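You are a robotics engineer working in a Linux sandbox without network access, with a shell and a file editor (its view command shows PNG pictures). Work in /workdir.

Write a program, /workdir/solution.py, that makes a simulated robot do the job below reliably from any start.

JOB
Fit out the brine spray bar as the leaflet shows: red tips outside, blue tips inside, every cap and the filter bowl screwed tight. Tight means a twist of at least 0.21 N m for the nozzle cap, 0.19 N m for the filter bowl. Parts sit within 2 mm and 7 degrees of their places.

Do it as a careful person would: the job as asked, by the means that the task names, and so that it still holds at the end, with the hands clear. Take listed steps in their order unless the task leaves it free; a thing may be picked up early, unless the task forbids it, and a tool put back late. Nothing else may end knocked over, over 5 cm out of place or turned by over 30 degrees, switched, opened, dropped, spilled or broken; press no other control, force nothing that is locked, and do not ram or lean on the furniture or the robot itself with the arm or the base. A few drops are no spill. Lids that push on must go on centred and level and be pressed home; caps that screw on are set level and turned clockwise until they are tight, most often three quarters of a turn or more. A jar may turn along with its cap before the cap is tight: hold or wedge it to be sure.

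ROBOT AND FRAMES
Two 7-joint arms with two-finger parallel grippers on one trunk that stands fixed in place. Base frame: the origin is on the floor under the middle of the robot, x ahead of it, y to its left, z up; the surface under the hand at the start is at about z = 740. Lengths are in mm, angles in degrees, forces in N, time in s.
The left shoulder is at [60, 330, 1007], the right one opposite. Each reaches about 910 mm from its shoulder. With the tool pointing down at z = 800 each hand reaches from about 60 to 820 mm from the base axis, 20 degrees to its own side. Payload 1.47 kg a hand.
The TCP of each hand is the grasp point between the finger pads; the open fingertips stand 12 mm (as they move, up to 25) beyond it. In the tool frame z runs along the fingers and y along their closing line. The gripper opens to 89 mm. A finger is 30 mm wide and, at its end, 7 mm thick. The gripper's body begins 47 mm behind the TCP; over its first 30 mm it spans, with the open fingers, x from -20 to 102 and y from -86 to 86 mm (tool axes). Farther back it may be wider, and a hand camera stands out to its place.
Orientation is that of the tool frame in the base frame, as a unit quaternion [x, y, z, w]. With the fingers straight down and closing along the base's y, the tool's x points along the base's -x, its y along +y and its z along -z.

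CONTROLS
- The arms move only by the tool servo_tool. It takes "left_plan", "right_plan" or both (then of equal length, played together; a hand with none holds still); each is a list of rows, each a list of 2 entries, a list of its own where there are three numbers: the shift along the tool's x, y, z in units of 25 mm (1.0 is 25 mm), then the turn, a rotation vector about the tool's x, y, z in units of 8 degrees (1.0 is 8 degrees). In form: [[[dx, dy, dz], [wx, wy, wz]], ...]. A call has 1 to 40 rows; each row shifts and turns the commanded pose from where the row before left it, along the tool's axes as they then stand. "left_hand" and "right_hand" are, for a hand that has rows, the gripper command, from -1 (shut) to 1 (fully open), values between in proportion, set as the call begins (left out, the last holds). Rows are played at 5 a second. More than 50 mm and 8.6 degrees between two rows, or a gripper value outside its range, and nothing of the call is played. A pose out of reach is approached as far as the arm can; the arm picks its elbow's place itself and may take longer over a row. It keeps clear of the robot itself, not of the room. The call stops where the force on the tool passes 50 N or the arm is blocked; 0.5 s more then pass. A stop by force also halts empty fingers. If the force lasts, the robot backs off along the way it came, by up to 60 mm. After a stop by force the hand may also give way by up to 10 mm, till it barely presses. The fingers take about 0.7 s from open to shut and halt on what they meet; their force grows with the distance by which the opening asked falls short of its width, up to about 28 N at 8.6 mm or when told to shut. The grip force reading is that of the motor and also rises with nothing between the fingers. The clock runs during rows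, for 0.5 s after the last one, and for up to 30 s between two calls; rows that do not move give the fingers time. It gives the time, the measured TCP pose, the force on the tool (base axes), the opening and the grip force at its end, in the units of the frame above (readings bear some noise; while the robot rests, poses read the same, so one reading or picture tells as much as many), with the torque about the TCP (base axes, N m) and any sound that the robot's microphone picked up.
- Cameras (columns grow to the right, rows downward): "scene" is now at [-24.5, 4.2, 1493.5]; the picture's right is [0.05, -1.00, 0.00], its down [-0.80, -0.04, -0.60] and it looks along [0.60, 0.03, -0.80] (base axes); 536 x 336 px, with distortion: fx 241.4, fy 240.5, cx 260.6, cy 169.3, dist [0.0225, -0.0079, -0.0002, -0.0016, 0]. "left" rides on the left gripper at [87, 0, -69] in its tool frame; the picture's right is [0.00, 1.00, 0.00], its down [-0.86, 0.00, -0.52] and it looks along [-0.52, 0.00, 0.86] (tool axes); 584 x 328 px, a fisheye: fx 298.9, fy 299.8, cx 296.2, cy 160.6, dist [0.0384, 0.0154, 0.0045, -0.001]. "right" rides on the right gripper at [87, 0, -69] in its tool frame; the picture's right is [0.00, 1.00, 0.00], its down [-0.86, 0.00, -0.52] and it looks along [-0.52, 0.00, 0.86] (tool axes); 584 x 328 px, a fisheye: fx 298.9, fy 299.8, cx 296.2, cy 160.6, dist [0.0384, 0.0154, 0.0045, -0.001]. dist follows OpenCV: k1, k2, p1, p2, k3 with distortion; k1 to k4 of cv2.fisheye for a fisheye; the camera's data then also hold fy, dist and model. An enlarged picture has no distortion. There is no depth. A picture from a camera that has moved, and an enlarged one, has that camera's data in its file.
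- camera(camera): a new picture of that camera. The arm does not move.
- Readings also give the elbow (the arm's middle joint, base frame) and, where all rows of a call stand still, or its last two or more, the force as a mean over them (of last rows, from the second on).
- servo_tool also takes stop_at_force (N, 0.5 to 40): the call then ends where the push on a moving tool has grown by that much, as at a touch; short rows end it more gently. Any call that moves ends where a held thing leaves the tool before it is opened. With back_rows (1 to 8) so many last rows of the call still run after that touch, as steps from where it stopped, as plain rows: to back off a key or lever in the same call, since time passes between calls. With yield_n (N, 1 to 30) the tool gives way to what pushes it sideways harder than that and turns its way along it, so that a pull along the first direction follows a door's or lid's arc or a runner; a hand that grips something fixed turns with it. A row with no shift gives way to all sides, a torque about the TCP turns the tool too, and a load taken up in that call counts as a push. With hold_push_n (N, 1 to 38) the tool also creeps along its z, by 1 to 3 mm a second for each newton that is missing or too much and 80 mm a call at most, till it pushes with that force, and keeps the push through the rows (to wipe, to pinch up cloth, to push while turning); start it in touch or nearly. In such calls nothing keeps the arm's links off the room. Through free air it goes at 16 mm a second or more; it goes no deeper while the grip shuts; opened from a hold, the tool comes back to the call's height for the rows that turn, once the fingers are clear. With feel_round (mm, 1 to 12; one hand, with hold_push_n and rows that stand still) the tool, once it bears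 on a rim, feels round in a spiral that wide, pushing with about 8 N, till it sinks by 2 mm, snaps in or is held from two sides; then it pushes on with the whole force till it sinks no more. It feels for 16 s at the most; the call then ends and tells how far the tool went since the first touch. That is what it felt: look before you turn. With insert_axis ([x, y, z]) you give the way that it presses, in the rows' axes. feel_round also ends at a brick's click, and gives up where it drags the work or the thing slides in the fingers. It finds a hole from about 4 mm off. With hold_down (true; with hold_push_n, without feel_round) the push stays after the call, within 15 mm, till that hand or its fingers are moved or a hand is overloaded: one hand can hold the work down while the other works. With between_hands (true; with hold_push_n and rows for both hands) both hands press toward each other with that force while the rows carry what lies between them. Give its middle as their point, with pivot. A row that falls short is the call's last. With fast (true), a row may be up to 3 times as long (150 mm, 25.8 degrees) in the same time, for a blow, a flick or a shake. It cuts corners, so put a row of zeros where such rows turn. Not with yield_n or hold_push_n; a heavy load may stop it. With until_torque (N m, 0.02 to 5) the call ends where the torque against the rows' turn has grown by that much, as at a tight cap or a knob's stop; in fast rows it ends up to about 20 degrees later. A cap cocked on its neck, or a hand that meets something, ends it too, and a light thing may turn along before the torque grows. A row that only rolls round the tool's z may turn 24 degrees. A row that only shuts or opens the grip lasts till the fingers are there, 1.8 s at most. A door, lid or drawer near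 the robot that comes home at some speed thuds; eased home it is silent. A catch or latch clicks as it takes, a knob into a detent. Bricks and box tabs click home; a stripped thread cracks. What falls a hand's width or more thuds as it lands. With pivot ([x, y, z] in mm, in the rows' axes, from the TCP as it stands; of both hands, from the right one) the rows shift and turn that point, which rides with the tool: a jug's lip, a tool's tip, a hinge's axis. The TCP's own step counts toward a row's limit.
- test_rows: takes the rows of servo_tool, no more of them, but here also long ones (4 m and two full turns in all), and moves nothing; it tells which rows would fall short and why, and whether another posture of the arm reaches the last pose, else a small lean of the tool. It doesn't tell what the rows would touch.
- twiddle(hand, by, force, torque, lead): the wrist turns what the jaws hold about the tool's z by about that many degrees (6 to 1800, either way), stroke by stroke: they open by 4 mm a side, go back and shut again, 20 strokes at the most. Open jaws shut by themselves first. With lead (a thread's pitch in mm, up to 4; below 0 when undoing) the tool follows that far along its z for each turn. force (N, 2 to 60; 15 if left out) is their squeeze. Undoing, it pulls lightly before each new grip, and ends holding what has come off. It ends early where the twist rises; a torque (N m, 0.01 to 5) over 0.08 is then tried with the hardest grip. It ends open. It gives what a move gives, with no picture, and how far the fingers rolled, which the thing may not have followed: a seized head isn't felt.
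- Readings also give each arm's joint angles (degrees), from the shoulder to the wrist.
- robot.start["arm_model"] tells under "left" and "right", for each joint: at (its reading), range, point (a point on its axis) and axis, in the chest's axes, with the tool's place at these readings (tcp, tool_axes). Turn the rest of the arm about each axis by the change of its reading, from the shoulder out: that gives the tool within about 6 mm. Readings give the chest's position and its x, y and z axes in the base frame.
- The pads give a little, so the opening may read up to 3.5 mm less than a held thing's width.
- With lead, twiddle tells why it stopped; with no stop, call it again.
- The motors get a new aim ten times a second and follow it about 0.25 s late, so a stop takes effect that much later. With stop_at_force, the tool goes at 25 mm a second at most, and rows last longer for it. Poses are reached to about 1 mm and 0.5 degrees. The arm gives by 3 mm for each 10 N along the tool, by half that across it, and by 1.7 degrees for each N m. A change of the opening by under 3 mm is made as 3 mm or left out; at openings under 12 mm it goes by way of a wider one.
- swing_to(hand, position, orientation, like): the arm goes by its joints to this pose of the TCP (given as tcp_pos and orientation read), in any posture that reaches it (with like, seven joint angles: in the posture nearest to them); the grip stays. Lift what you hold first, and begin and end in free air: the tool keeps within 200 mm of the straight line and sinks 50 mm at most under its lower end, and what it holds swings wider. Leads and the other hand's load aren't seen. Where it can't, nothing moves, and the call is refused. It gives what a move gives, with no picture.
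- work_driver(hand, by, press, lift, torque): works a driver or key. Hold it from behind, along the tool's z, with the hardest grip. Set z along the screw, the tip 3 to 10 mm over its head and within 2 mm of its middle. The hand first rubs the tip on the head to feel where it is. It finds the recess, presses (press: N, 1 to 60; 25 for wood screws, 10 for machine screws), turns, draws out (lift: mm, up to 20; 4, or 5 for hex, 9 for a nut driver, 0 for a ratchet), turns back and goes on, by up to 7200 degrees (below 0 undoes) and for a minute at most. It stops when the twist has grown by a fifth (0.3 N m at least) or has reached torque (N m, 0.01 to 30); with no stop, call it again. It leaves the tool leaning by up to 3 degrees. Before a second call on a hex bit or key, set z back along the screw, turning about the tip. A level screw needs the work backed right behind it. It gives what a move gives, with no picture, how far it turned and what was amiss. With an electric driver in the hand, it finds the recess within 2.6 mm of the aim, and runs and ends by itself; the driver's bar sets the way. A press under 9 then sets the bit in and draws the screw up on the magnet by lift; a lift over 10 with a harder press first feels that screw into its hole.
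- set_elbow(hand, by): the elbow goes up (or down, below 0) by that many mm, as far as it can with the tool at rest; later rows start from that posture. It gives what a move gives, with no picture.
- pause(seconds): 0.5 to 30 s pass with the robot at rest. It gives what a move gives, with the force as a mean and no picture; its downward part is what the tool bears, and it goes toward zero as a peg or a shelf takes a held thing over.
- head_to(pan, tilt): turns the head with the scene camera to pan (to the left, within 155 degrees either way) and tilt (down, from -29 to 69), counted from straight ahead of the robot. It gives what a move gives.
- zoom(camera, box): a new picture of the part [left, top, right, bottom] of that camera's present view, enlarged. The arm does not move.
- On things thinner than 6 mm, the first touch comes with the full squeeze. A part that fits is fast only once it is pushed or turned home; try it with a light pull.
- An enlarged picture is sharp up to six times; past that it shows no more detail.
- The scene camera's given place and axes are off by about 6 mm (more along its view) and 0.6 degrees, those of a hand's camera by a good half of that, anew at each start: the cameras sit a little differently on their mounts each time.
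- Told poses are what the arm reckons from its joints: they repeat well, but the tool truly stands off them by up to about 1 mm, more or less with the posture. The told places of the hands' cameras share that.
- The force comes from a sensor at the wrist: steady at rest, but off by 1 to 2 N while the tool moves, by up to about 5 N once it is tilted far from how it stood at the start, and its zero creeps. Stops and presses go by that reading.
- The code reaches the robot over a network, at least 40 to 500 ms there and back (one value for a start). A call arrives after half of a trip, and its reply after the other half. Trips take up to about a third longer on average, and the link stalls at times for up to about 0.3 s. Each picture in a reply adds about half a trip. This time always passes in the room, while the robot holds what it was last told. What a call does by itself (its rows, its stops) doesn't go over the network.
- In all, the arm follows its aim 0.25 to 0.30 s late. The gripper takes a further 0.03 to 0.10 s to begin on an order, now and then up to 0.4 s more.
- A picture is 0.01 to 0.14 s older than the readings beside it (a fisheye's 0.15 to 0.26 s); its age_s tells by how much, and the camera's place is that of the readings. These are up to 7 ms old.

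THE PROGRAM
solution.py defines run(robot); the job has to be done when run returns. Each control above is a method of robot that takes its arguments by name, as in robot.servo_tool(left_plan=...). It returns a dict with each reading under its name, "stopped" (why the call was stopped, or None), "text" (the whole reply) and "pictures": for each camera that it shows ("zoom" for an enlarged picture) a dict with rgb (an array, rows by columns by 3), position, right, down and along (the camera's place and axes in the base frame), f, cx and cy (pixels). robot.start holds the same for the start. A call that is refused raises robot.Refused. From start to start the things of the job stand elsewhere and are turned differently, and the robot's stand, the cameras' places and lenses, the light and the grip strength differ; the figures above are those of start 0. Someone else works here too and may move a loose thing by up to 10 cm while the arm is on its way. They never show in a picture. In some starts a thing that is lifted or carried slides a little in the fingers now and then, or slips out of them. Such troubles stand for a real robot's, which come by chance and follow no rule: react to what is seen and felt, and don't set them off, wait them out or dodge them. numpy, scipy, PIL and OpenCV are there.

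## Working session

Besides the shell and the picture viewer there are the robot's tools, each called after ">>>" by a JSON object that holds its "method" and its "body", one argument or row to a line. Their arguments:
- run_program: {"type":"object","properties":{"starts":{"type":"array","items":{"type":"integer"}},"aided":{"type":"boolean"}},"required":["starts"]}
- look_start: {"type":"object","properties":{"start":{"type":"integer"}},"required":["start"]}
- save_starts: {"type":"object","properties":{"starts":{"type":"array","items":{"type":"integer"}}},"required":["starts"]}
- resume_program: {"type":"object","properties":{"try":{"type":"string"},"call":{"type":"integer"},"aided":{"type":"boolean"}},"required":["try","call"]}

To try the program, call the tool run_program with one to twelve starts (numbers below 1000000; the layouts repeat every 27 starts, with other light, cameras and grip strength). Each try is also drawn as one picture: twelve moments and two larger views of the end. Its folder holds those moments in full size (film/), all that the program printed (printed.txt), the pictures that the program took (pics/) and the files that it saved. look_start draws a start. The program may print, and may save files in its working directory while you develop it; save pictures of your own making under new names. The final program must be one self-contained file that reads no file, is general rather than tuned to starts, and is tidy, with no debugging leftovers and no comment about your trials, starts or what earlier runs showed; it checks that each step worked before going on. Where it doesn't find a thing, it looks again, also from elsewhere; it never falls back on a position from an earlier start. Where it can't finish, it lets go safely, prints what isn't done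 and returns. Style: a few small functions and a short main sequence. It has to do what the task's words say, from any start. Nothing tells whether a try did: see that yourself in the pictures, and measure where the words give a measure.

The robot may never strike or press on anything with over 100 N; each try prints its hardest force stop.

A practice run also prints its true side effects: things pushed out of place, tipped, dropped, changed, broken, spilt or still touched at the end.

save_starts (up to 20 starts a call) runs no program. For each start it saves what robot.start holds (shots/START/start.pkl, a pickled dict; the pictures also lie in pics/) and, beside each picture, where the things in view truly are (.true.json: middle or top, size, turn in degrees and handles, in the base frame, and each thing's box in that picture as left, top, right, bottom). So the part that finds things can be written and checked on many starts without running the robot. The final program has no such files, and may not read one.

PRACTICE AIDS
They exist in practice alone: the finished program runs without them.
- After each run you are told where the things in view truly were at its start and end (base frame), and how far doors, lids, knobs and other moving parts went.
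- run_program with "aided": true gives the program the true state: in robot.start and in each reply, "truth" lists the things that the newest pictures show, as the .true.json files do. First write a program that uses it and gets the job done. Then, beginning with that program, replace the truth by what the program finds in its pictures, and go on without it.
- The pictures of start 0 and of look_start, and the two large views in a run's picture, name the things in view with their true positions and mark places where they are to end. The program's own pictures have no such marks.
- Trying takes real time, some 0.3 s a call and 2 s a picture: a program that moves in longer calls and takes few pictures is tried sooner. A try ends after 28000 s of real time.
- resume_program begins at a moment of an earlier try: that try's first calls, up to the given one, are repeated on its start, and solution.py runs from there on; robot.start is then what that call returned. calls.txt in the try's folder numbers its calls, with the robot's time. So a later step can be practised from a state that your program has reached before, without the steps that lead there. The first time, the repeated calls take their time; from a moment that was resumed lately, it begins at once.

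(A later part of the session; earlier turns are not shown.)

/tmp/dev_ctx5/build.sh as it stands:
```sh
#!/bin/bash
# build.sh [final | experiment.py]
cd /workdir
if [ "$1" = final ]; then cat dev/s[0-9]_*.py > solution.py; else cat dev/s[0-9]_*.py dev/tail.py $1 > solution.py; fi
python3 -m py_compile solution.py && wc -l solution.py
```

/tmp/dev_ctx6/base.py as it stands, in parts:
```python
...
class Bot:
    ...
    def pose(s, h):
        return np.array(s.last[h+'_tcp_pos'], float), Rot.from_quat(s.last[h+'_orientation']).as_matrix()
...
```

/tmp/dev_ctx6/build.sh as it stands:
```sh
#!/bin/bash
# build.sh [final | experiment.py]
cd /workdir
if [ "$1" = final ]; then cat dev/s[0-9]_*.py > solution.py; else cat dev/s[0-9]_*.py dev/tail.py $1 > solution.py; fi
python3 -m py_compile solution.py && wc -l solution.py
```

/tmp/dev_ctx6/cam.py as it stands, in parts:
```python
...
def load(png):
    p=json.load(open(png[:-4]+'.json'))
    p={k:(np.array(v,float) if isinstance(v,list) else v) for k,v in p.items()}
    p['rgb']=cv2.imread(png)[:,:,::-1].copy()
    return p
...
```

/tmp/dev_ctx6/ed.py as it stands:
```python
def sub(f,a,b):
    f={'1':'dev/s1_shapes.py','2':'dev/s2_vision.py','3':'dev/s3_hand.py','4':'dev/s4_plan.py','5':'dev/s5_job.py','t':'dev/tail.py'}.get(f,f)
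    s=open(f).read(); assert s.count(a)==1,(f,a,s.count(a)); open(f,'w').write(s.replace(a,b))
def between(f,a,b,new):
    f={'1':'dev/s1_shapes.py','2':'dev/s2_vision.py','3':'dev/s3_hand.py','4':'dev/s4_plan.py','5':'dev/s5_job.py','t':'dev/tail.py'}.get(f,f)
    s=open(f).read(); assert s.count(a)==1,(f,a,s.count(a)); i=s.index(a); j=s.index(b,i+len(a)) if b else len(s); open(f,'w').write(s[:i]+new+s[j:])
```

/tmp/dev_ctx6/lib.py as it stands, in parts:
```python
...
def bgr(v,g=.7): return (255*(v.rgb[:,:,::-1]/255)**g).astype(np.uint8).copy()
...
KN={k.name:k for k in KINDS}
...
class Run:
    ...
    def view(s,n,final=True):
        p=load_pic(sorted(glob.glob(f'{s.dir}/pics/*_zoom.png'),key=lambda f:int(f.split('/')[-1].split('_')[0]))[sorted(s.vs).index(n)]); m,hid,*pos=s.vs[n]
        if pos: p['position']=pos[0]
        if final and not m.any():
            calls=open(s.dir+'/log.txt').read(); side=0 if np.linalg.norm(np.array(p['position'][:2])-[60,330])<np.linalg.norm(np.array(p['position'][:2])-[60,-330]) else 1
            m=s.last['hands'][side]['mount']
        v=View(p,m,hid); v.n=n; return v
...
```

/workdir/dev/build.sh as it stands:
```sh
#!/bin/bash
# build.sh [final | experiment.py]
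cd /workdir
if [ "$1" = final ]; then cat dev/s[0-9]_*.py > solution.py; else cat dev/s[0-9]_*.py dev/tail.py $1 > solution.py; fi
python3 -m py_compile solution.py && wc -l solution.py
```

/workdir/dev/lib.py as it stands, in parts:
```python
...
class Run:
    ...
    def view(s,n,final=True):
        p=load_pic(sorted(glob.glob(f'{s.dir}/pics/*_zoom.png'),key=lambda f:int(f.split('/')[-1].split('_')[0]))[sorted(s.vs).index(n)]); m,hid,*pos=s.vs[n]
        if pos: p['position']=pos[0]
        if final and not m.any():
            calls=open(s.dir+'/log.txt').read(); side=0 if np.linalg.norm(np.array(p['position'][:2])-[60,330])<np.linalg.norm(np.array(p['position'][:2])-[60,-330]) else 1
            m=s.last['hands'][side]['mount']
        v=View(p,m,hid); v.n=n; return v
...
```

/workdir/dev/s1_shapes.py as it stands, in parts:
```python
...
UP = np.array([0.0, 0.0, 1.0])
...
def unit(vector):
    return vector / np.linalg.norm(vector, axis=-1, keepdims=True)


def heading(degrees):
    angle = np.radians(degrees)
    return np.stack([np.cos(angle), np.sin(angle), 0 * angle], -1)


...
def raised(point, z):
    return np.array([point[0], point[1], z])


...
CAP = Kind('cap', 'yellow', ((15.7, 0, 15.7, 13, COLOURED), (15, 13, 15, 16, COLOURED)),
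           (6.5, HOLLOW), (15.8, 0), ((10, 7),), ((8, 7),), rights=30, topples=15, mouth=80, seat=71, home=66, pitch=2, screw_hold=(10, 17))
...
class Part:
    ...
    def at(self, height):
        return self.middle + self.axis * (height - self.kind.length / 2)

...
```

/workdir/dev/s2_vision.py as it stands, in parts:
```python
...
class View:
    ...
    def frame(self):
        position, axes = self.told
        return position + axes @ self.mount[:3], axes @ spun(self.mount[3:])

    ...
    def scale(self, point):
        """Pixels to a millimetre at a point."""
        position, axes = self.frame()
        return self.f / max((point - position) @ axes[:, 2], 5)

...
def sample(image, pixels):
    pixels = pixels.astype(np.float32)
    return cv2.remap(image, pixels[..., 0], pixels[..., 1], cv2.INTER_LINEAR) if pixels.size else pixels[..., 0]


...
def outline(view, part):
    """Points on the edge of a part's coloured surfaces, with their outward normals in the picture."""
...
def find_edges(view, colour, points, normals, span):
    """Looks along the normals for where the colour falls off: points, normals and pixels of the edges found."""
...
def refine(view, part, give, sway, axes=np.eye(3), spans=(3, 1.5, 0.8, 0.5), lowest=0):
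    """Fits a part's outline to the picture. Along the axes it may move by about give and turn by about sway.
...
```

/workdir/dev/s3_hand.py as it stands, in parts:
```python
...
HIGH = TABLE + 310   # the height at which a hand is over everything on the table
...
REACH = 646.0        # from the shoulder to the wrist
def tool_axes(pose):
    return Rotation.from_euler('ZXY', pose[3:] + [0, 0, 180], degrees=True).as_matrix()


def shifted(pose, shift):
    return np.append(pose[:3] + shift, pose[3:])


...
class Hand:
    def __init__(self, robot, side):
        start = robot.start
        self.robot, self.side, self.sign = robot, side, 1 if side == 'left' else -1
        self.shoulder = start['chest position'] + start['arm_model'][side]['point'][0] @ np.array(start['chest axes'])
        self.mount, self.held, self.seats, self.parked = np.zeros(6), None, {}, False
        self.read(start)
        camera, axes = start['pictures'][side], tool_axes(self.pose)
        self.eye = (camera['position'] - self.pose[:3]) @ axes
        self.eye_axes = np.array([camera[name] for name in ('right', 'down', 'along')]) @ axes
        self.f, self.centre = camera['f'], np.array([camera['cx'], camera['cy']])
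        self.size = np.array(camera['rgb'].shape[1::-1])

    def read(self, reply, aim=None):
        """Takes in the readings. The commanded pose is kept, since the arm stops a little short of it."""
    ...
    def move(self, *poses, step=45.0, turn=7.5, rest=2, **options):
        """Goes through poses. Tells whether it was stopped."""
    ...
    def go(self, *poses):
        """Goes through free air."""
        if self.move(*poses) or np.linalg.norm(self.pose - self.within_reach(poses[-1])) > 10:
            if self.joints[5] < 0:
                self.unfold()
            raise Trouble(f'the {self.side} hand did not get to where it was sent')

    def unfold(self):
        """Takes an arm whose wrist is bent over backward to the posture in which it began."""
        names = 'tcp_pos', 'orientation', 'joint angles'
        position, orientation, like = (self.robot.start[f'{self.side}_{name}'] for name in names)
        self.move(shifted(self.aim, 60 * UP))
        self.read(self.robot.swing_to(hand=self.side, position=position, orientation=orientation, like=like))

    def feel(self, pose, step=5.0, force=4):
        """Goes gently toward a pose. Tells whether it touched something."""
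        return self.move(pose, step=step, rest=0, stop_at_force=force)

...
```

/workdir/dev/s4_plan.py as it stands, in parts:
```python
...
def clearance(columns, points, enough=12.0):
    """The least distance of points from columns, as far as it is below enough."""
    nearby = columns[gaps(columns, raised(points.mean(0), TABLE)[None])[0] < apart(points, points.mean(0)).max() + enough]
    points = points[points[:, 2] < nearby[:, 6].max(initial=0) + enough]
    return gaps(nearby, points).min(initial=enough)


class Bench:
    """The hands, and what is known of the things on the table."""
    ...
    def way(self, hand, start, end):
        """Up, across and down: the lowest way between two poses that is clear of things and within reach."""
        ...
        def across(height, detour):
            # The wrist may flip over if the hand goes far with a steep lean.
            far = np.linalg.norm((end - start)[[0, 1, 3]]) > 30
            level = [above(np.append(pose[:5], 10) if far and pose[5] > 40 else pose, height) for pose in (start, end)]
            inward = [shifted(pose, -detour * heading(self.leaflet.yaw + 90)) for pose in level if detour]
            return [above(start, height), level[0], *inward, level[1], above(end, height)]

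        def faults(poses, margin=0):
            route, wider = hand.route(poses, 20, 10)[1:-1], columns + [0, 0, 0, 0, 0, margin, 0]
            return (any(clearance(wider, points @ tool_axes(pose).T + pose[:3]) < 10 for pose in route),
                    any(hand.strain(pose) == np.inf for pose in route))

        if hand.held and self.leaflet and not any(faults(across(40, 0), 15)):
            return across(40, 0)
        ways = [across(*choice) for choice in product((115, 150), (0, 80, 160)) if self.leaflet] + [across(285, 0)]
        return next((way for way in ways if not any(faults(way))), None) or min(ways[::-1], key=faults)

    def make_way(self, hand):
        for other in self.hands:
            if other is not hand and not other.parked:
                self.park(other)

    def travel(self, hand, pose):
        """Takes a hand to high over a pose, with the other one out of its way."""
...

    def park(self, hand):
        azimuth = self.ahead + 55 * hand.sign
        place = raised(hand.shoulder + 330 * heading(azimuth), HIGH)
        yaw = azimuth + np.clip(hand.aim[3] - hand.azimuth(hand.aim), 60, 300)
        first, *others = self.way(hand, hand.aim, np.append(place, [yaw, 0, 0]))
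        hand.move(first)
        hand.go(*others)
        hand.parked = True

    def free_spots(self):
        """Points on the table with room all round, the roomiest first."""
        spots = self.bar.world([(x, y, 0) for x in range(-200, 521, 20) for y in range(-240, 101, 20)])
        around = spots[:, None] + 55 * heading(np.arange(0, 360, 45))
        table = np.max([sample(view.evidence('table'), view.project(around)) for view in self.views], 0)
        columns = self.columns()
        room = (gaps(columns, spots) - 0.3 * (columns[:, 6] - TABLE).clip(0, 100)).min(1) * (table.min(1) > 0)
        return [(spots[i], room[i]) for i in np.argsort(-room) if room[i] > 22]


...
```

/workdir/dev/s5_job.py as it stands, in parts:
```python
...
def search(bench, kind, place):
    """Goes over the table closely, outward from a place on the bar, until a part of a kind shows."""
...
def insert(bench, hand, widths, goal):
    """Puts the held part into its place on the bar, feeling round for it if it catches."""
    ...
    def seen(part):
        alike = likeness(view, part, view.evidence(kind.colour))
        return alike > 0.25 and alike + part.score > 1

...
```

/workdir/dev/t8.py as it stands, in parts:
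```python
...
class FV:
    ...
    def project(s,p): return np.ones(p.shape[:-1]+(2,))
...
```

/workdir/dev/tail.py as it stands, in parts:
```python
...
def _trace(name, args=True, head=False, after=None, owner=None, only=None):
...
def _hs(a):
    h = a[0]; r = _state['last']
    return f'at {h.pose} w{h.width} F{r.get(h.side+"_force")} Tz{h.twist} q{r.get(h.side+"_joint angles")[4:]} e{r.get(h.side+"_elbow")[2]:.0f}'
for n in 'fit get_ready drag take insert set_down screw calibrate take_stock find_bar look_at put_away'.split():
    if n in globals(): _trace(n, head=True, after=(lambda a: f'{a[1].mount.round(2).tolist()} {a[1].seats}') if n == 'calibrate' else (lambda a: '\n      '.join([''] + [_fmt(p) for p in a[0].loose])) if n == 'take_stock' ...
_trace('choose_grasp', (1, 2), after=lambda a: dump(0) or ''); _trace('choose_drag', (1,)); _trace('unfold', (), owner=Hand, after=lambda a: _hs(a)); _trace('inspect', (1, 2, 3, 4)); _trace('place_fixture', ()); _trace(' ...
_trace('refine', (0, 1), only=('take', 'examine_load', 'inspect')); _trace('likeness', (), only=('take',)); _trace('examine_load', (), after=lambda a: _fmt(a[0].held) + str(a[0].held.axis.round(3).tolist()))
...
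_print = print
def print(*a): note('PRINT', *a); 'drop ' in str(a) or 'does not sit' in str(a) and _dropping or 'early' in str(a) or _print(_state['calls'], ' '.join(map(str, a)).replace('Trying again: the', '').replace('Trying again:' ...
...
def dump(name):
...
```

```bash
cd /workdir; python3 - <<'E'
import pickle,numpy as np
s=pickle.load(open('shots/0/start.pkl','rb'))
m=s['arm_model']['left']
for k,v in m.items(): print(k,v)
print(s['text'][:1500])
E
```

```text
at [38.9, -15.83, -14.68, 125.48, -4.2, 69.96, -153.83]
range [[-175.0, 175.0], [-116.0, 118.0], [-175.0, 175.0], [-3.0, 181.0], [-175.0, 175.0], [-95.0, 178.0], [-175.0, 175.0]]
point [[60.0, 330.0, 0.0], [60.0, 330.0, 0.0], [-2.2, 380.2, 281.9], [44.2, 359.9, 295.7], [359.1, 211.2, 250.7], [359.1, 211.2, 250.7], [427.2, 177.7, 153.6]]
axis [[0.0, 0.0, -1.0], [0.628, 0.7783, 0.0], [0.2123, -0.1713, -0.9621], [0.4177, 0.9059, -0.0691], [-0.8426, 0.4147, 0.3435], [0.4415, 0.8973, -0.0003], [0.0008, -0.0001, 1.0]]
slides [False, False, False, False, False, False, False]
tcp [427.1, 177.7, 3.8]
tool_axes [[-1.0, 0.0005, 0.0008], [0.0005, 1.0, 0.0001], [-0.0008, 0.0001, -1.0]]
time_s: 0.0
left_tcp_pos: [427.3, 177.5, 1010.5]
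left_orientation: [0.001, 1.0, 0.0, 0.0]
left_force: [0.0, 0.0, 0.0]
left_torque: [0.0, 0.0, 0.0]
left_width: 88.9
left_grip_force: 0.1
left_joint angles: [38.9, -15.8, -14.7, 125.5, -4.2, 70.0, -153.8]
left_elbow: [44.3, 360.1, 1303.1]
right_tcp_pos: [498.9, -282.6, 1013.2]
right_orientation: [-0.001, 1.0, -0.001, 0.0]
right_force: [0.0, 0.0, 0.0]
right_torque: [0.0, 0.0, 0.0]
right_width: 88.9
right_grip_force: 0.1
right_joint angles: [74.0, -15.6, -61.4, 116.4, -14.5, 71.9, -162.0]
right_elbow: [89.2, -395.0, 1295.9]
chest position: [0.1, -0.0, 1006.9]
chest axes: [[1.0, -0.0004, 0.0], [0.0004, 1.0, 0.0], [0.0, 0.0, 1.0]]
head pan, tilt: [3.1, 53.1]
```

```bash
cd /workdir; cat dev/x7.py; cat > dev/x8.py <<'E'
def experiment(robot):
    s = robot.start
    def show(tag, r): _print(tag, r['left_tcp_pos'], r['left_joint angles'], r['left_elbow'], r['right_joint angles'])
    show('now', s)
    r = robot.set_elbow(hand='left', by=200); show('elbow', r); _print(r['text'][-200:])
    try:
        r = robot.swing_to(hand='left', position=[427.3, 177.5, 1010.5], orientation=[0, 1, 0, 0], like=[38.9, -15.8, -14.7, 125.5, -4.2, 70.0, -153.8]); show('swing', r); _print(r['time_s'] - s['time_s'])
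    except robot.Refused as e: _print(e)
E
dev/build.sh dev/x8.py; W=250 dev/lg 030_start18 960 1000 "detect|place_fix"
```

```text
def experiment(robot):
    b = Bench(robot); _state['last'] = robot.start; l, h = b.hands
    l.go(np.array([206, 626, 1049, l.aim[3] + 60, 0, 0.]))
    sc = robot.start['pictures']['scene']; out = []
    def shot():
        p = (h.pose[:3] - 50 * tool_axes(h.pose)[:, 2] - sc['position']) @ np.array([sc['right'], sc['down'], sc['along']]).T
        u = np.array([sc['cx'], sc['cy']]) + sc['f'] * p[:2] / p[2]
        z = robot.zoom(camera='scene', box=[int(u[0] - 48), int(u[1] - 48), int(u[0] + 48), int(u[1] + 48)])['pictures']['zoom']
        out.append((z, h.pose.copy(), h.width)); pickle.dump(out, open('hand.pkl', 'wb'))
    h.go(np.array([420, -60, 1050, 174, 0, 0.])); h.go(np.array([420, -60, 1050, 174, 0, -44.]))
    for w in (0, 20, 45, 89): h.grip(w); shot()
    h.go(np.array([420, -60, 1050, 174, 0, 0.])); h.go(np.array([420, -60, 1050, 84, 0, 0.]))
    d = unit(sc['position'] - h.pose[:3]); roll = max((46, -46), key=lambda r: abs(tool_axes(np.array([0, 0, 0, 84, r, 0.]))[:, 1] @ d))
    h.move(np.array([420, -60, 1050, 84, roll, 0.])); h.grip(20); shot()
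    h.go(np.array([420, -60, 1050, 84, 0, 0.]))
    h.go(np.array([527, -127, 960, 197.6, 0, 0.])); h.go(np.array([527, -127, 883, 197.6, 0, 60.])); note(_hs([h]))
    h.move(np.array([606.8, -196.2, 895.9, 250, 0, -25.])); note('direct', _hs([h]))
    st = robot.start
    try:
        r = robot.swing_to(hand='right', position=st['right_tcp_pos'], orientation=st['right_orientation'], like=st['right_joint angles']); h.read(r); note('swing', _hs([h]), r['right_joint angles'], r['text'][:300])
    except robot.Refused as e: note('refused', e)
1544 solution.py
 960 1758 <look_at -> <cap [526.94, -367.51, 748.0] t0.0 b33 s0.98> 
 961 1758 choose_grasp <cap [526.94, -367.51, 748.0] t0.0 b33 s0.98> 335 -> (G[right [526.9 -367.5 767.7 209.9 0. 0. ] rel214 (43, 31) held[-0. 0. 19.7] c2], Goal[[599.2 -264.6] 335 0.0]) 
 961 1758 > take G[right [526.9 -367.5 767.7 209.9 0. 0. ] rel214 (43, 31) held[-0. 0. 19.7] c2]
 962 1760 grip 43 -> None w42.8 gf0.1 
 967 1769 refine V967 <cap [526.94, -367.51, 748.0] t0.0 b33 s0.98> -> <cap [526.25, -368.21, 748.01] t0.0 b48 s0.96> 
 967 1769 refine V967 <cap [526.25, -368.21, 748.01] t0.0 b48 s0.96> -> <cap [526.35, -368.16, 748.14] t0.0 b49 s0.96> 
 971 1773 settle [526.2 -368.2 767.7 209.9 0. 0. ] -> None at [526.1 -368.7 767.1 210. 0.1 -0.1] w42.8 F[-2.1, -0.1, 1.3] Tz0.02 q[0.9, 31.4, -35.3] e1266 
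 972 1774 grip 0 -> None w32.0 gf22.9 
 974 1777 > insert right (43, 31) Goal[[599.2 -264.6] 335 0.0]
 977 1781 DROP <cap [534.28, -360.09, 863.51] t0.1 b132 s0.96> bar [429.9 -64.8]
 979 1784 ! insert Trouble('drop cap')
 979 1784 PRINT The cap left the fingers early; looking whether it fell into its place.
 980 1784 refine V980 <cap [599.24, -264.55, 819.0] t0.0 b0 s0.00> -> <cap [599.24, -264.55, 819.0] t0.0 b0 s0.00> 
 982 1788 refine V982 <cap [599.24, -264.55, 819.0] t0.0 b0 s0.00> -> <cap [598.44, -264.94, 818.78] t9.1 b31 s0.00> 
 982 1788 refine V982 <cap [599.24, -264.55, 819.0] t0.0 b0 s0.00> -> <cap [599.69, -266.49, 813.1] t22.5 b26 s0.00> 
 982 1788 ! inspect Trouble('the cap does not sit in its place')
 982 1788 PRINT Trying again: the cap does not sit in its place.
 982 1788 > take_stock 
 986 1800 elbow [-38.7, 91.8, -66.4] e1227 -> at [600.1 191.5 1051. 75.6 0.2 0.3] w43.2 F[-0.4, -0.4, 0.1] Tz0.0 q[-17.5, 83.6, -78.8] e1264
 989 1804 GO from [600.1 191.7 1050.4 75.6 0. 0. ] to [599.8 11.7 1050. 59.5 0. 0. ] at [600.7 22.6 1050.8 60.3 -0. 0.2] w0.0 F[-0.5, -0.2, -0.1] Tz0.0 q[-61.3, 106.7, -66.6] e1163 time_s: 1803.9 left_tcp_pos: [600.7, 22.6, 1050.8] left_orientation: 
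 989 1804 ! take_stock Trouble('the left hand did not get to where it was sent')
 989 1804 PRINT Trying again: the left hand did not get to where it was sent.
 989 1804 > take_stock 
 991 1808 elbow [-55.6, 101.7, -57.8] e1182 -> at [599.7 191.7 1050.6 75.9 0.1 0.1] w0.0 F[-0.4, -0.4, -0.2] Tz0.0 q[-18.0, 83.4, -78.2] e1264
 994 1811 GO from [600.1 191.7 1050. 75.8 0. 0. ] to [599.8 11.7 1050. 59.5 0. 0. ] at [600.8 22.4 1050.9 60.4 -0.2 0.3] w0.0 F[-0.6, -0.3, -0.5] Tz0.0 q[-61.1, 106.3, -66.2] e1164 time_s: 1811.2 left_tcp_pos: [600.8, 22.4, 1050.9] left_orientation: 
 994 1811 ! take_stock Trouble('the left hand did not get to where it was sent')
 994 1811 PRINT Trying again: the left hand did not get to where it was sent.
 994 1811 > take_stock 
 996 1815 elbow [-56.7, 102.6, -57.5] e1180 -> at [600.3 191.3 1050.4 75.9 -0.1 0.1] w0.0 F[-0.5, -0.8, -0.7] Tz0.01 q[-18.1, 83.2, -78.0] e1264
1000 1820 elbow [-61.3, 106.4, -66.4] e1163 -> at [601.4 21.9 1050.7 60.3 -0.1 0.3] w0.0 F[-0.5, -0.4, -0.2] Tz0.0 q[-58.2, 105.0, -67.3] e1168
```

>>> {"method": "resume_program", "body": {
  "try": "030_start18",
  "call": 989
}}

```text
start 18: the program ran to its end; ended at 1808 s after 2 calls; force stops 0; side effects: none; picture: runs/031_start18/film.png
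truly, at the start (base frame, mm): tip strainer middle [478.0, 207.0, 754.0], turned 179.0 degrees; red spray tip middle [485.0, -308.0, 749.0], turned -83.0 degrees; tip strainer middle [560.0, 117.0, 754.0], turned 70.0 degrees; blue spray tip middle [457.0, -157.0, 749.0], turned 94.0 degrees; tip strainer middle [598.0, 217.0, 754.0], turned -133.0 degrees; blue spray tip middle [531.0, -89.0, 749.0], turned 50.0 degrees; tip strainer middle [491.0, -58.0, 754.0], turned 108.0 degrees; red spray tip middle [404.0, -215.0, 749.0], turned 7.0 degrees; filter screen middle [569.0, -180.0, 770.0], turned 126.0 degrees; nozzle cap middle [675.0, 270.0, 748.0], turned -59.0 degrees; nozzle cap middle [664.0, 79.0, 748.0], turned -21.0 degrees; nozzle cap middle [477.0, -107.0, 748.0], turned 50.0 degrees; nozzle cap middle [526.0, -369.0, 748.0], turned 64.0 degrees; filter bowl middle [375.0, 5.0, 765.0], turned 82.0 degrees; strainer block middle [490.0, 70.0, 749.0], turned -90.0 degrees; leaflet middle [850.0, -99.0, 873.0], turned -93.0 degrees
truly, at the end (base frame, mm): 
now [601.1, 22.8, 1050.6] [175.5, -57.4, -92.4, 54.0, -61.3, 106.7, -66.6] [311.2, 297.2, 1163.0] [-22.8, -34.0, -27.6, 130.2, -15.4, 81.0, 75.3]
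elbow [600.6, 22.4, 1050.8] [175.4, -55.9, -95.1, 54.5, -58.6, 105.4, -67.2] [308.0, 297.1, 1167.9] [-22.8, -34.0, -27.7, 130.2, -15.4, 81.0, 75.3]
, -27.7, 130.2, -15.4, 81.0, 75.3]
right_elbow: [-65.0, -303.9, 1276.1]
chest position: [-0.0, 0.1, 1006.9]
chest axes: [[1.0, 0.0, 0.0], [0.0, 1.0, 0.0], [0.0, 0.0, 1.0]]
head pan, tilt: [-4.3, 54.4]
swing [427.4, 177.4, 1010.4] [38.8, -15.8, -14.5, 125.6, -4.3, 69.8, -153.7] [44.0, 360.2, 1302.9] [-22.8, -34.1, -27.6, 130.2, -15.4, 81.0, 75.3]
4.5
```

```bash
cd /workdir; cat dev/ed.py; python3 - <<'E'
import sys; sys.path.insert(0,'dev')
from ed import *
sub('3', """        self.mount, self.held, self.seats, self.parked = np.zeros(6), None, {}, False
""", """        self.rest = raised(self.shoulder + 330 * heading(start['head pan, tilt'][0] + 55 * self.sign), HIGH)
        self.mount, self.held, self.seats, self.parked = np.zeros(6), None, {}, False
""")
sub('3', """            if self.joints[5] < 0:
                self.unfold()
""", """            if self.joints[5] < 0:
                self.move(shifted(self.aim, 60 * UP))
                self.unfold()
""")
between('3', "    def unfold(self):", "    def feel(self", '''    def unfold(self):
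        """Swings the arm to its rest in the plain posture, for when the shoulder or the wrist has wound round."""
        azimuth = self.azimuth(self.rest)
        turn = Rotation.from_matrix(tool_axes(np.append(self.rest, [azimuth + 180, 0, 0])))
        self.read(self.robot.swing_to(hand=self.side, position=self.rest.tolist(), orientation=turn.as_quat().tolist(),
                                      like=[-self.sign * azimuth, -34, 0, 130, 0, 80, 0]))

''')
between('4', "        def faults(poses, margin=0):", "    def make_way", '''        def faults(poses, margin=0):
            route, wider = hand.route(poses, 20, 10), columns + [0, 0, 0, 0, 0, margin, 0]
            room = min(clearance(wider, points @ tool_axes(pose).T + pose[:3], 10) for pose in route)
            stretch, roll = np.transpose([hand.stretch(pose) for pose in route])
            return 100 / (room + 0.01) - 10 + max(stretch.max() - REACH - 8, 130 - stretch.min(), roll.max() - 161, 0)

        if hand.held and self.leaflet and faults(across(40, 0), 15) < 0:
            return across(40, 0)
        ways = [across(*choice) for choice in product((115, 150), (0, 80, 160)) if self.leaflet] + [across(285, 0)]
        return next((way for way in ways if faults(way) < 0), None) or min(ways, key=faults)

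''')
between('4', "    def park(self, hand):", "    def free_spots", '''    def park(self, hand):
        yaw = hand.azimuth(hand.rest) + np.clip(hand.aim[3] - hand.azimuth(hand.aim), 60, 300)
        first, *others = self.way(hand, hand.aim, np.append(hand.rest, [yaw, 0, 0]))
        hand.move(first)
        hand.go(*others)
        if abs(hand.joints[2]) > 75:
            hand.unfold()
        hand.parked = True

''')
sub('t', """q{r.get(h.side+"_joint angles")[4:]}""", """q{[round(x) for x in r.get(h.side+"_joint angles")]}""")
sub('t', "_trace('choose_drag', (1,));", "_trace('choose_drag', (1,)); _trace('park', (1,), owner=Bench, after=lambda a: _hs(a[1:]));")
E
sed -n '/def park/,/def free/p' dev/s4_plan.py
cat > dev/x8.py <<'E'
def experiment(robot):
    b = Bench(robot); _state['last'] = robot.start
    for h in b.hands:
        b.park(h); _print(_hs([h])); h.unfold(); _print(_hs([h]), _state['time'])
    h = b.hands[0]
    for p in ([600, 191.7, 1050, 75.8, 0, 0], [600, 11.7, 1050, 59.5, 0, 0]):
        b.travel(h, np.array(p)); _print(_hs([h]))
E
dev/build.sh dev/x8.py
```

```text
def sub(f,a,b):
    f={'1':'dev/s1_shapes.py','2':'dev/s2_vision.py','3':'dev/s3_hand.py','4':'dev/s4_plan.py','5':'dev/s5_job.py','t':'dev/tail.py'}.get(f,f)
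    s=open(f).read(); assert s.count(a)==1,(f,a,s.count(a)); open(f,'w').write(s.replace(a,b))
def between(f,a,b,new):
    f={'1':'dev/s1_shapes.py','2':'dev/s2_vision.py','3':'dev/s3_hand.py','4':'dev/s4_plan.py','5':'dev/s5_job.py','t':'dev/tail.py'}.get(f,f)
    s=open(f).read(); assert s.count(a)==1,(f,a,s.count(a)); i=s.index(a); j=s.index(b,i+len(a)) if b else len(s); open(f,'w').write(s[:i]+new+s[j:])
    def park(self, hand):
        yaw = hand.azimuth(hand.rest) + np.clip(hand.aim[3] - hand.azimuth(hand.aim), 60, 300)
        first, *others = self.way(hand, hand.aim, np.append(hand.rest, [yaw, 0, 0]))
        hand.move(first)
        hand.go(*others)
        if abs(hand.joints[2]) > 75:
            hand.unfold()
        hand.parked = True

    def free_spots(self):
1546 solution.py
```

>>> {"method": "resume_program", "body": {
  "try": "030_start18",
  "call": 989
}}

```text
start 18: the program ran to its end; ended at 1804 s after 0 calls; force stops 0; side effects: none; picture: runs/032_start18/film.png
truly, at the start (base frame, mm): tip strainer middle [478.0, 207.0, 754.0], turned 179.0 degrees; red spray tip middle [485.0, -308.0, 749.0], turned -83.0 degrees; tip strainer middle [560.0, 117.0, 754.0], turned 70.0 degrees; blue spray tip middle [457.0, -157.0, 749.0], turned 94.0 degrees; tip strainer middle [598.0, 217.0, 754.0], turned -133.0 degrees; blue spray tip middle [531.0, -89.0, 749.0], turned 50.0 degrees; tip strainer middle [491.0, -58.0, 754.0], turned 108.0 degrees; red spray tip middle [404.0, -215.0, 749.0], turned 7.0 degrees; filter screen middle [569.0, -180.0, 770.0], turned 126.0 degrees; nozzle cap middle [675.0, 270.0, 748.0], turned -59.0 degrees; nozzle cap middle [664.0, 79.0, 748.0], turned -21.0 degrees; nozzle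 cap middle [477.0, -107.0, 748.0], turned 50.0 degrees; nozzle cap middle [526.0, -369.0, 748.0], turned 64.0 degrees; filter bowl middle [375.0, 5.0, 765.0], turned 82.0 degrees; strainer block middle [490.0, 70.0, 749.0], turned -90.0 degrees; leaflet middle [850.0, -99.0, 873.0], turned -93.0 degrees
truly, at the end (base frame, mm): 
it__
    camera, axes = start['pictures'][side], tool_axes(self.pose)
                   ~~~~~~~~~~~~~~~~~^^^^^^
KeyError: 'left'
```

```bash
cd /workdir; cat > dev/x8.py <<'E'
def experiment(robot):
    s0 = pickle.load(open('/workdir/shots/18/start.pkl', 'rb'))
    r = robot.pause(seconds=0.5); pics = {k: robot.camera(camera=k)['pictures'][k] for k in ('left', 'right')}
    robot.start = dict(s0, **{k: v for k, v in r.items() if k != 'pictures'}); robot.start['pictures'] = pics
    b = Bench(robot); _state['last'] = robot.start
    for h in b.hands:
        b.park(h); _print(_hs([h])); h.unfold(); _print(_hs([h]), _state['time'])
    h = b.hands[0]
    for p in ([600, 191.7, 1050, 75.8, 0, 0], [600, 11.7, 1050, 59.5, 0, 0]):
        b.travel(h, np.array(p)); _print(_hs([h]))
E
python3 - <<'E'
import pickle
s=pickle.load(open('/workdir/shots/18/start.pkl','rb'))
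t=open('/workdir/dev/x8.py').read().replace("pickle.load(open('/workdir/shots/18/start.pkl', 'rb'))",repr({k:s[k] for k in('arm_model',)}))
open('/workdir/dev/x8.py','w').write(t)
E
dev/build.sh dev/x8.py
```

```text
1549 solution.py
```

>>> {"method": "resume_program", "body": {
  "try": "030_start18",
  "call": 989
}}

```text
start 18: the program ran to its end; ended at 1828 s after 11 calls; force stops 0; side effects: none; picture: runs/033_start18/film.png
truly, at the start (base frame, mm): tip strainer middle [478.0, 207.0, 754.0], turned 179.0 degrees; red spray tip middle [485.0, -308.0, 749.0], turned -83.0 degrees; tip strainer middle [560.0, 117.0, 754.0], turned 70.0 degrees; blue spray tip middle [457.0, -157.0, 749.0], turned 94.0 degrees; tip strainer middle [598.0, 217.0, 754.0], turned -133.0 degrees; blue spray tip middle [531.0, -89.0, 749.0], turned 50.0 degrees; tip strainer middle [491.0, -58.0, 754.0], turned 108.0 degrees; red spray tip middle [404.0, -215.0, 749.0], turned 7.0 degrees; filter screen middle [569.0, -180.0, 770.0], turned 126.0 degrees; nozzle cap middle [675.0, 270.0, 748.0], turned -59.0 degrees; nozzle cap middle [664.0, 79.0, 748.0], turned -21.0 degrees; nozzle cap middle [477.0, -107.0, 748.0], turned 50.0 degrees; nozzle cap middle [526.0, -369.0, 748.0], turned 64.0 degrees; filter bowl middle [375.0, 5.0, 765.0], turned 82.0 degrees; strainer block middle [490.0, 70.0, 749.0], turned -90.0 degrees; leaflet middle [850.0, -99.0, 873.0], turned -93.0 degrees
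truly, at the end (base frame, mm): 
at [ 266.3  583.7 1048.6  140.5    0.1    0.3] w0.0 F[-0.4, -0.6, -0.1] Tz0.0 q[46, -77, -47, 125, -51, 114, -35] e1110
at [ 269.2  585.6 1049.2  230.6    0.2   -0.1] w0.0 F[-0.5, -0.7, -0.3] Tz0.01 q[-53, -29, 2, 131, 1, 79, -1] e1289 1815.0
at [ 228.7 -613.6 1050.    60.9    0.1    0.1] w44.0 F[-2.2, -0.1, 1.0] Tz0.01 q[-23, -34, -28, 130, -15, 81, 75] e1276
at [ 228.4 -613.1 1050.1  120.8   -0.1    0.1] w44.0 F[-1.9, 0.2, 1.5] Tz0.02 q[-56, -29, -2, 131, -1, 79, 1] e1288 1820.2
at [ 600.4  192.  1048.4   76.     0.4   -0.2] w0.0 F[-0.4, -0.4, -0.3] Tz0.01 q[-11, 19, 32, 83, -10, 82, -83] e1271
at [ 601.    12.3 1048.6   59.7    0.    -0.2] w0.0 F[-0.4, -0.6, -0.1] Tz0.0 q[12, 38, 34, 55, -20, 92, -81] e1212
```

```bash
cd /workdir; python3 - <<'E'
import sys; sys.path.insert(0,'dev')
from ed import *
sub('4', "if abs(hand.joints[2]) > 75:", "if max(abs(hand.joints[2]), abs(hand.joints[4])) > 35:")
E
cat > /tmp/b.py <<'E'
import sys,re; sys.path.insert(0,'dev')
from t8 import *
ims=[]; cases=[]
for st in (11,15,17,18):
    r=Run(f'030_start{st}'); L=open(r.dir+'/log.txt').read().split('\n'); seen=set()
    for l in L:
        m=re.search(r'^ *(\d+).*(look_at -> |refine V\d+ <.*> -> )<(cap) \[([^\]]*)\] t(9\d|8\d)\S* b(\S+) s(\S+)>',l)
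        if m and m[1] not in seen:
            n=int(m[1]); seen.add(m[1]); k=KN[m[3]]; mid=np.array(eval(m[4])); 
            if mid[2]>765: continue
            v=r.view(n); p=Part(k,mid,heading(float(m[6])))
            u=v.project(mid); h=int(k.radius*1.6*v.scale(mid)); im=cv2.resize(cv2.getRectSubPix(bgr(v),(2*h,2*h),tuple(map(float,u))),(190,190),interpolation=cv2.INTER_CUBIC)
            a=(v.project(p.at(k.length+8))-u)*95/h+95; cv2.arrowedLine(im,(95,95),tuple(int(x) for x in a),(255,0,255),1,cv2.LINE_AA)
            s=unit(v.frame()[0]-mid)@p.axis
            cv2.putText(im,f'{st}:{n} {m[2][0]} {m[7]} e{s:.2f}',(2,12),0,.45,(0,0,255),1); ims.append(im); cases.append((st,n,mid,float(m[6]),m[2][0]))
print(len(ims)); pickle.dump(cases,open('/tmp/capcases.pkl','wb')); ims=ims[:42]; ims+= [ims[0]*0]*(-len(ims)%7)
cv2.imwrite('v/a.png',np.vstack([np.hstack(ims[i:i+7]) for i in range(0,len(ims),7)]))
E
rm -f v/a.png; OMP_NUM_THREADS=1 python3 /tmp/b.py
```

```text
47
```

View /workdir/v/a.png

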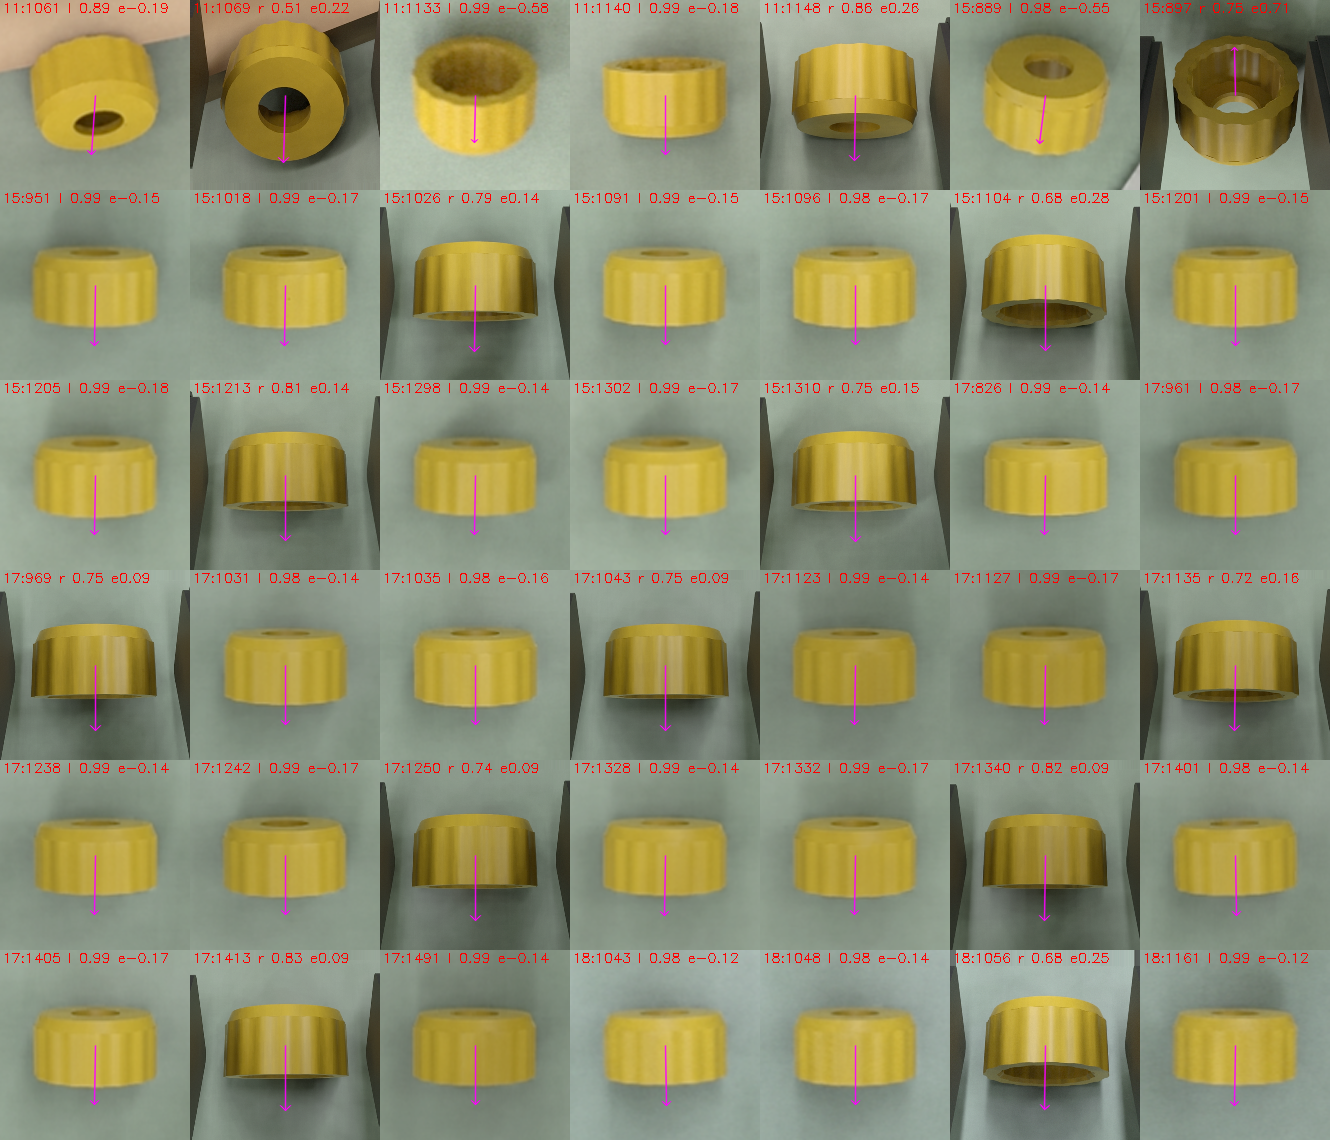

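```bash
cd /workdir; cat > /tmp/c.py <<'E'
import sys,re; sys.path.insert(0,'dev')
from t8 import *
cases=pickle.load(open('/tmp/capcases.pkl','rb')); R={st:Run(f'030_start{st}') for st in (11,15,17,18)}
close=[c for c in cases if c[4]=='r' and c[0]!=11][:10]
V={(c[0],c[1]):R[c[0]].view(c[1]) for c in cases}
for r0,r1,h in [(15,15,13),(15,14.3,13),(15,13.8,13),(15,13.3,13),(15.3,13.8,13),(15,12.8,13),(15,13.5,13.5),(15,13.5,12.5)]:
    k=replace(CAP,pieces=((15.7,0,15.7,h,1),(r0,h,r1,16,1))); sc=[]
    for st,n,mid,b,_ in close:
        v=V[st,n]; p=refine(v,Part(k,mid,-heading(b)),(2,2,.5),(.2,.2,5),spans=(3,1.5,.8,.5))
        pts,nr,px=find_edges(v,'yellow',*outline(v,p),.8); e=((px-v.project(pts))*nr).sum(1)/v.scale(mid); top=(pts-p.at(0))@p.axis>13.2
        sc.append((p.score,np.median(abs(e)),np.median(e[top]),np.median(abs(e[top]))))
    print(r0,r1,h,np.mean(sc,0).round(3).tolist())
E
OMP_NUM_THREADS=1 python3 /tmp/c.py
```

```text
15 15 13 [0.885, 0.095, 0.015, 0.092]
15 14.3 13 [0.903, 0.107, 0.076, 0.076]
15 13.8 13 [0.828, 0.155, 0.15, 0.151]
15 13.3 13 [0.759, 0.201, 0.225, 0.232]
15.3 13.8 13 [0.83, 0.151, 0.151, 0.151]
15 12.8 13 [0.734, 0.197, nan, nan]
15 13.5 13.5 [0.8, 0.18, 0.213, 0.251]
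15 13.5 12.5 [0.772, 0.178, 0.191, 0.191]
numpy/_core/fromnumeric.py:3860: RuntimeWarning: Mean of empty slice.
  return _methods._mean(a, axis=axis, dtype=dtype,
numpy/_core/_methods.py:144: RuntimeWarning: invalid value encountered in scalar divide
  ret = ret.dtype.type(ret / rcount)
```

```bash
cd /workdir; cat > /tmp/c.py <<'E'
import sys,re; sys.path.insert(0,'dev')
from t8 import *
cases=pickle.load(open('/tmp/capcases.pkl','rb')); R={st:Run(f'030_start{st}') for st in (11,15,17,18)}
k=replace(CAP,pieces=((15.7,0,15.7,13,1),(15,13,14.6,16,1)))
for st,n,mid,b,w in cases:
    v=R[st].view(n); out=[]
    for s in (1,-1):
        p=refine(v,Part(k,mid,s*heading(b)*(1 if st==11 else -1)),(2,2,.5),(.2,.2,5),spans=(3,1.5,.8,.5))
        pts,nr,px=find_edges(v,'yellow',*outline(v,p),.8); e=((px-v.project(pts))*nr).sum(1)/v.scale(mid)
        out.append((p.score,np.minimum(abs(e),.5).mean()))
    e=unit(v.frame()[0]-mid)@p.axis*-1; end=16*(e>0)*1.; q=replace(p,axis=-p.axis)
    ring=lambda r: np.median(sample(v.value,v.project(q.ring(r,end))[None]))
    print(st,n,w,f'sc{v.scale(mid):.1f} e{e:.2f} score {out[0][0]:.2f} {out[1][0]:.2f} err {out[0][1]:.3f} {out[1][1]:.3f} rings',*[f'{ring(r)-ring(14):.2f}' for r in (3,9,11)], 'BAD'*(out[0][1]>out[1][1]))
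E
OMP_NUM_THREADS=1 python3 /tmp/c.py
```

```text
Traceback (most recent call last):
  File "/tmp/c.py", line 13, in <module>
    print(st,n,w,f'sc{v.scale(mid):.1f} e{e:.2f} score {out[0][0]:.2f} {out[1][0]:.2f} err {out[0][1]:.3f} {out[1][1]:.3f} rings',*[f'{ring(r)-ring(14):.2f}' for r in (3,9,11)], 'BAD'*(out[0][1]>out[1][1]))
                                                                                                                                                                                  ~~~~~^^~~~~~~~~~~~~~~~~~~~~
TypeError: can't multiply sequence by non-int of type 'numpy.bool'
```

```bash
cd /workdir; sed -i "s/'BAD'\*(out\[0\]\[1\]>out\[1\]\[1\])/'BAD'*int(out[0][1]>out[1][1])/" /tmp/c.py; OMP_NUM_THREADS=1 python3 /tmp/c.py
```

```text
11 1061 l sc2.3 e-0.19 score 0.59 0.55 err 0.332 0.320 rings 0.03 0.03 0.01 BAD
11 1069 r sc11.3 e0.21 score 0.53 0.42 err 0.241 0.250 rings -0.41 -0.00 -0.02 
11 1133 l sc2.5 e-0.58 score 0.99 0.84 err 0.169 0.271 rings -0.34 -0.25 -0.12 
11 1140 l sc2.3 e-0.18 score 0.95 0.80 err 0.182 0.275 rings -0.01 -0.08 -0.09 
11 1148 r sc11.2 e0.26 score 0.88 0.60 err 0.207 0.323 rings -0.11 0.04 0.03 
15 889 l sc2.3 e0.55 score 1.00 0.90 err 0.144 0.283 rings -0.36 -0.02 -0.02 
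15 897 r sc10.6 e-0.71 score 0.90 0.72 err 0.237 0.245 rings -0.09 -0.06 -0.00 
15 951 l sc2.3 e0.15 score 0.95 0.82 err 0.186 0.241 rings -0.15 -0.01 -0.01 
15 1018 l sc2.3 e0.17 score 0.97 0.78 err 0.168 0.258 rings -0.26 0.01 0.02 
15 1026 r sc10.5 e-0.14 score 0.99 0.82 err 0.119 0.177 rings -0.04 -0.07 -0.05 
15 1091 l sc2.3 e0.15 score 0.97 0.80 err 0.164 0.233 rings -0.13 -0.02 0.00 
15 1096 l sc2.2 e0.17 score 0.98 0.81 err 0.154 0.234 rings -0.03 0.01 0.02 
15 1104 r sc10.6 e-0.28 score 0.99 0.65 err 0.118 0.211 rings -0.15 -0.24 -0.12 
15 1201 l sc2.3 e0.15 score 0.95 0.83 err 0.164 0.230 rings -0.13 -0.02 -0.01 
15 1205 l sc2.2 e0.18 score 0.97 0.89 err 0.153 0.235 rings -0.15 -0.02 -0.02 
15 1213 r sc10.5 e-0.14 score 0.99 0.82 err 0.108 0.156 rings 0.06 -0.06 -0.05 
15 1298 l sc2.3 e0.14 score 0.96 0.82 err 0.181 0.233 rings -0.09 -0.06 -0.04 
15 1302 l sc2.2 e0.17 score 0.94 0.79 err 0.178 0.248 rings -0.04 -0.01 0.00 
15 1310 r sc10.5 e-0.15 score 0.86 0.75 err 0.154 0.179 rings 0.12 0.00 -0.02 
17 826 l sc2.4 e0.14 score 0.97 0.80 err 0.189 0.231 rings 0.01 0.03 0.04 
17 961 l sc2.3 e0.17 score 0.95 0.81 err 0.164 0.233 rings -0.06 0.03 0.04 
17 969 r sc11.1 e-0.09 score 0.86 0.69 err 0.161 0.151 rings -0.10 -0.14 -0.13 BAD
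17 1031 l sc2.4 e0.14 score 0.97 0.76 err 0.157 0.230 rings -0.08 -0.01 0.00 
17 1035 l sc2.3 e0.16 score 0.96 0.79 err 0.171 0.243 rings 0.00 0.04 0.04 
17 1043 r sc11.2 e-0.09 score 0.96 0.76 err 0.153 0.172 rings -0.09 -0.12 -0.10 
17 1123 l sc2.4 e0.14 score 0.94 0.76 err 0.169 0.229 rings -0.06 0.02 0.03 
17 1127 l sc2.3 e0.17 score 0.95 0.80 err 0.157 0.234 rings -0.06 0.02 0.03 
17 1135 r sc11.3 e-0.16 score 0.96 0.70 err 0.160 0.149 rings -0.25 -0.23 -0.21 BAD
17 1238 l sc2.4 e0.14 score 0.94 0.81 err 0.171 0.238 rings -0.15 -0.01 -0.01 
17 1242 l sc2.3 e0.17 score 0.95 0.77 err 0.160 0.250 rings -0.15 0.03 0.04 
17 1250 r sc11.3 e-0.09 score 0.96 0.73 err 0.154 0.141 rings 0.04 -0.03 -0.05 BAD
17 1328 l sc2.4 e0.14 score 0.95 0.81 err 0.155 0.223 rings -0.03 -0.00 -0.00 
17 1332 l sc2.3 e0.17 score 0.96 0.84 err 0.150 0.231 rings -0.06 0.03 0.03 
17 1340 r sc11.2 e-0.09 score 0.97 0.85 err 0.136 0.146 rings -0.12 -0.16 -0.14 
17 1401 l sc2.4 e0.14 score 0.95 0.85 err 0.162 0.228 rings -0.09 -0.01 -0.01 
17 1405 l sc2.3 e0.17 score 0.97 0.78 err 0.147 0.234 rings -0.02 0.04 0.05 
17 1413 r sc11.3 e-0.09 score 0.99 0.81 err 0.152 0.132 rings -0.05 -0.10 -0.06 BAD
17 1491 l sc2.4 e0.14 score 0.95 0.80 err 0.164 0.237 rings 0.00 0.02 0.02 
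18 1043 l sc2.3 e0.12 score 0.96 0.82 err 0.185 0.225 rings -0.02 0.02 0.03 
18 1048 l sc2.3 e0.14 score 0.96 0.87 err 0.167 0.235 rings -0.08 0.00 0.02 
18 1056 r sc11.1 e-0.25 score 0.97 0.68 err 0.133 0.195 rings -0.36 -0.19 -0.12 
18 1161 l sc2.3 e0.12 score 0.97 0.85 err 0.137 0.219 rings -0.01 0.04 0.07 
18 1165 l sc2.3 e0.15 score 0.97 0.84 err 0.155 0.235 rings -0.12 0.02 0.03 
18 1173 r sc11.2 e-0.18 score 0.97 0.79 err 0.128 0.174 rings -0.29 -0.36 -0.29 
18 1277 l sc2.3 e0.12 score 0.91 0.80 err 0.216 0.241 rings -0.07 0.01 0.02 
18 1281 l sc2.3 e0.15 score 0.95 0.81 err 0.179 0.248 rings -0.10 0.02 0.03 
18 1289 r sc11.1 e-0.18 score 0.97 0.71 err 0.116 0.176 rings -0.03 -0.06 -0.10 
```

```bash
cd /workdir; cat > /tmp/c.py <<'E'
import sys,re; sys.path.insert(0,'dev')
from t8 import *
cases=pickle.load(open('/tmp/capcases.pkl','rb')); R={st:Run(f'030_start{st}') for st in (11,15,17,18)}
for top in (15,14.6,14.3):
  k=replace(CAP,pieces=((15.7,0,15.7,13,1),(15,13,top,16,1))); d=[]
  for st,n,mid,b,w in cases:
    v=R[st].view(n); sc=[refine(v,Part(k,mid,s*heading(b)*(1 if st==11 else -1)),(3,3,.1),(.2,.2,10)).score for s in (1,-1)]
    if w=='l': d.append(sc[0]-sc[1])
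  print(top,np.sort(d).round(2)[:8],np.mean(d))
for st in (11,15,17,18):
    r=R[st]; seen=set(); out=[]
    for l in open(r.dir+'/log.txt'):
        m=re.search(r'^ *(\d+).*(look_at -> |refine V\d+ <.*> -> )<(blue tip|red tip) \[([^\]]*)\] t(9\d|8\d)\S* b(\S+) s(\S+)>',l)
        if m and m[1] not in seen:
            n=int(m[1]); seen.add(m[1]); k=KN[m[3]]; mid=np.array(eval(m[4])); v=r.view(n)
            if mid[2]>765: continue
            p=Part(k,mid,heading(float(m[6]))*np.cos(np.radians(k.lying[1]))+UP*np.sin(np.radians(k.lying[1])))
            sc=[refine(v,q,(3,3,.1),(.2,.2,10)).score for q in (p,replace(p,axis=p.axis*[-1,-1,1]))]; out.append(f'{n}{m[2][0]}:{sc[0]:.2f}/{sc[1]:.2f}')
    print(st,*out)
E
OMP_NUM_THREADS=1 python3 /tmp/c.py
```

```text
15 [-0.03  0.05  0.08  0.08  0.09  0.09  0.1   0.1 ] 0.11852241635483227
14.6 [0.05 0.06 0.1  0.1  0.11 0.11 0.12 0.12] 0.14289824438350843
14.3 [0.05 0.11 0.11 0.11 0.12 0.12 0.12 0.12] 0.15528933211915225
11 512l:0.93/0.59 519r:0.99/0.62 549l:0.95/0.60 556r:0.98/0.47 575l:0.95/0.61 580l:0.98/0.78 588r:0.86/0.39 725l:0.95/0.56 734r:0.67/0.40
15 401l:0.85/0.60 408r:0.97/0.64 427l:0.87/0.57 431l:0.97/0.73 439r:0.89/0.43 577l:0.92/0.58 584r:0.94/0.39 603l:0.99/0.51 608l:0.77/0.97 615r:0.32/0.94 682l:0.95/0.54 688l:0.96/0.80 696r:0.71/0.42
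17 433l:0.93/0.59 440r:0.99/0.43 459l:0.94/0.59 463l:0.96/0.79 471r:0.80/0.37 603l:1.00/0.60 628l:1.00/0.57 635r:0.89/0.29 654l:1.00/0.53 658l:0.94/0.72 666r:0.82/0.38
18 496l:0.94/0.52 503r:0.80/0.42 607l:0.76/0.97 614r:0.34/0.97 634l:0.98/0.58 639l:0.96/0.75 647r:0.82/0.40
```

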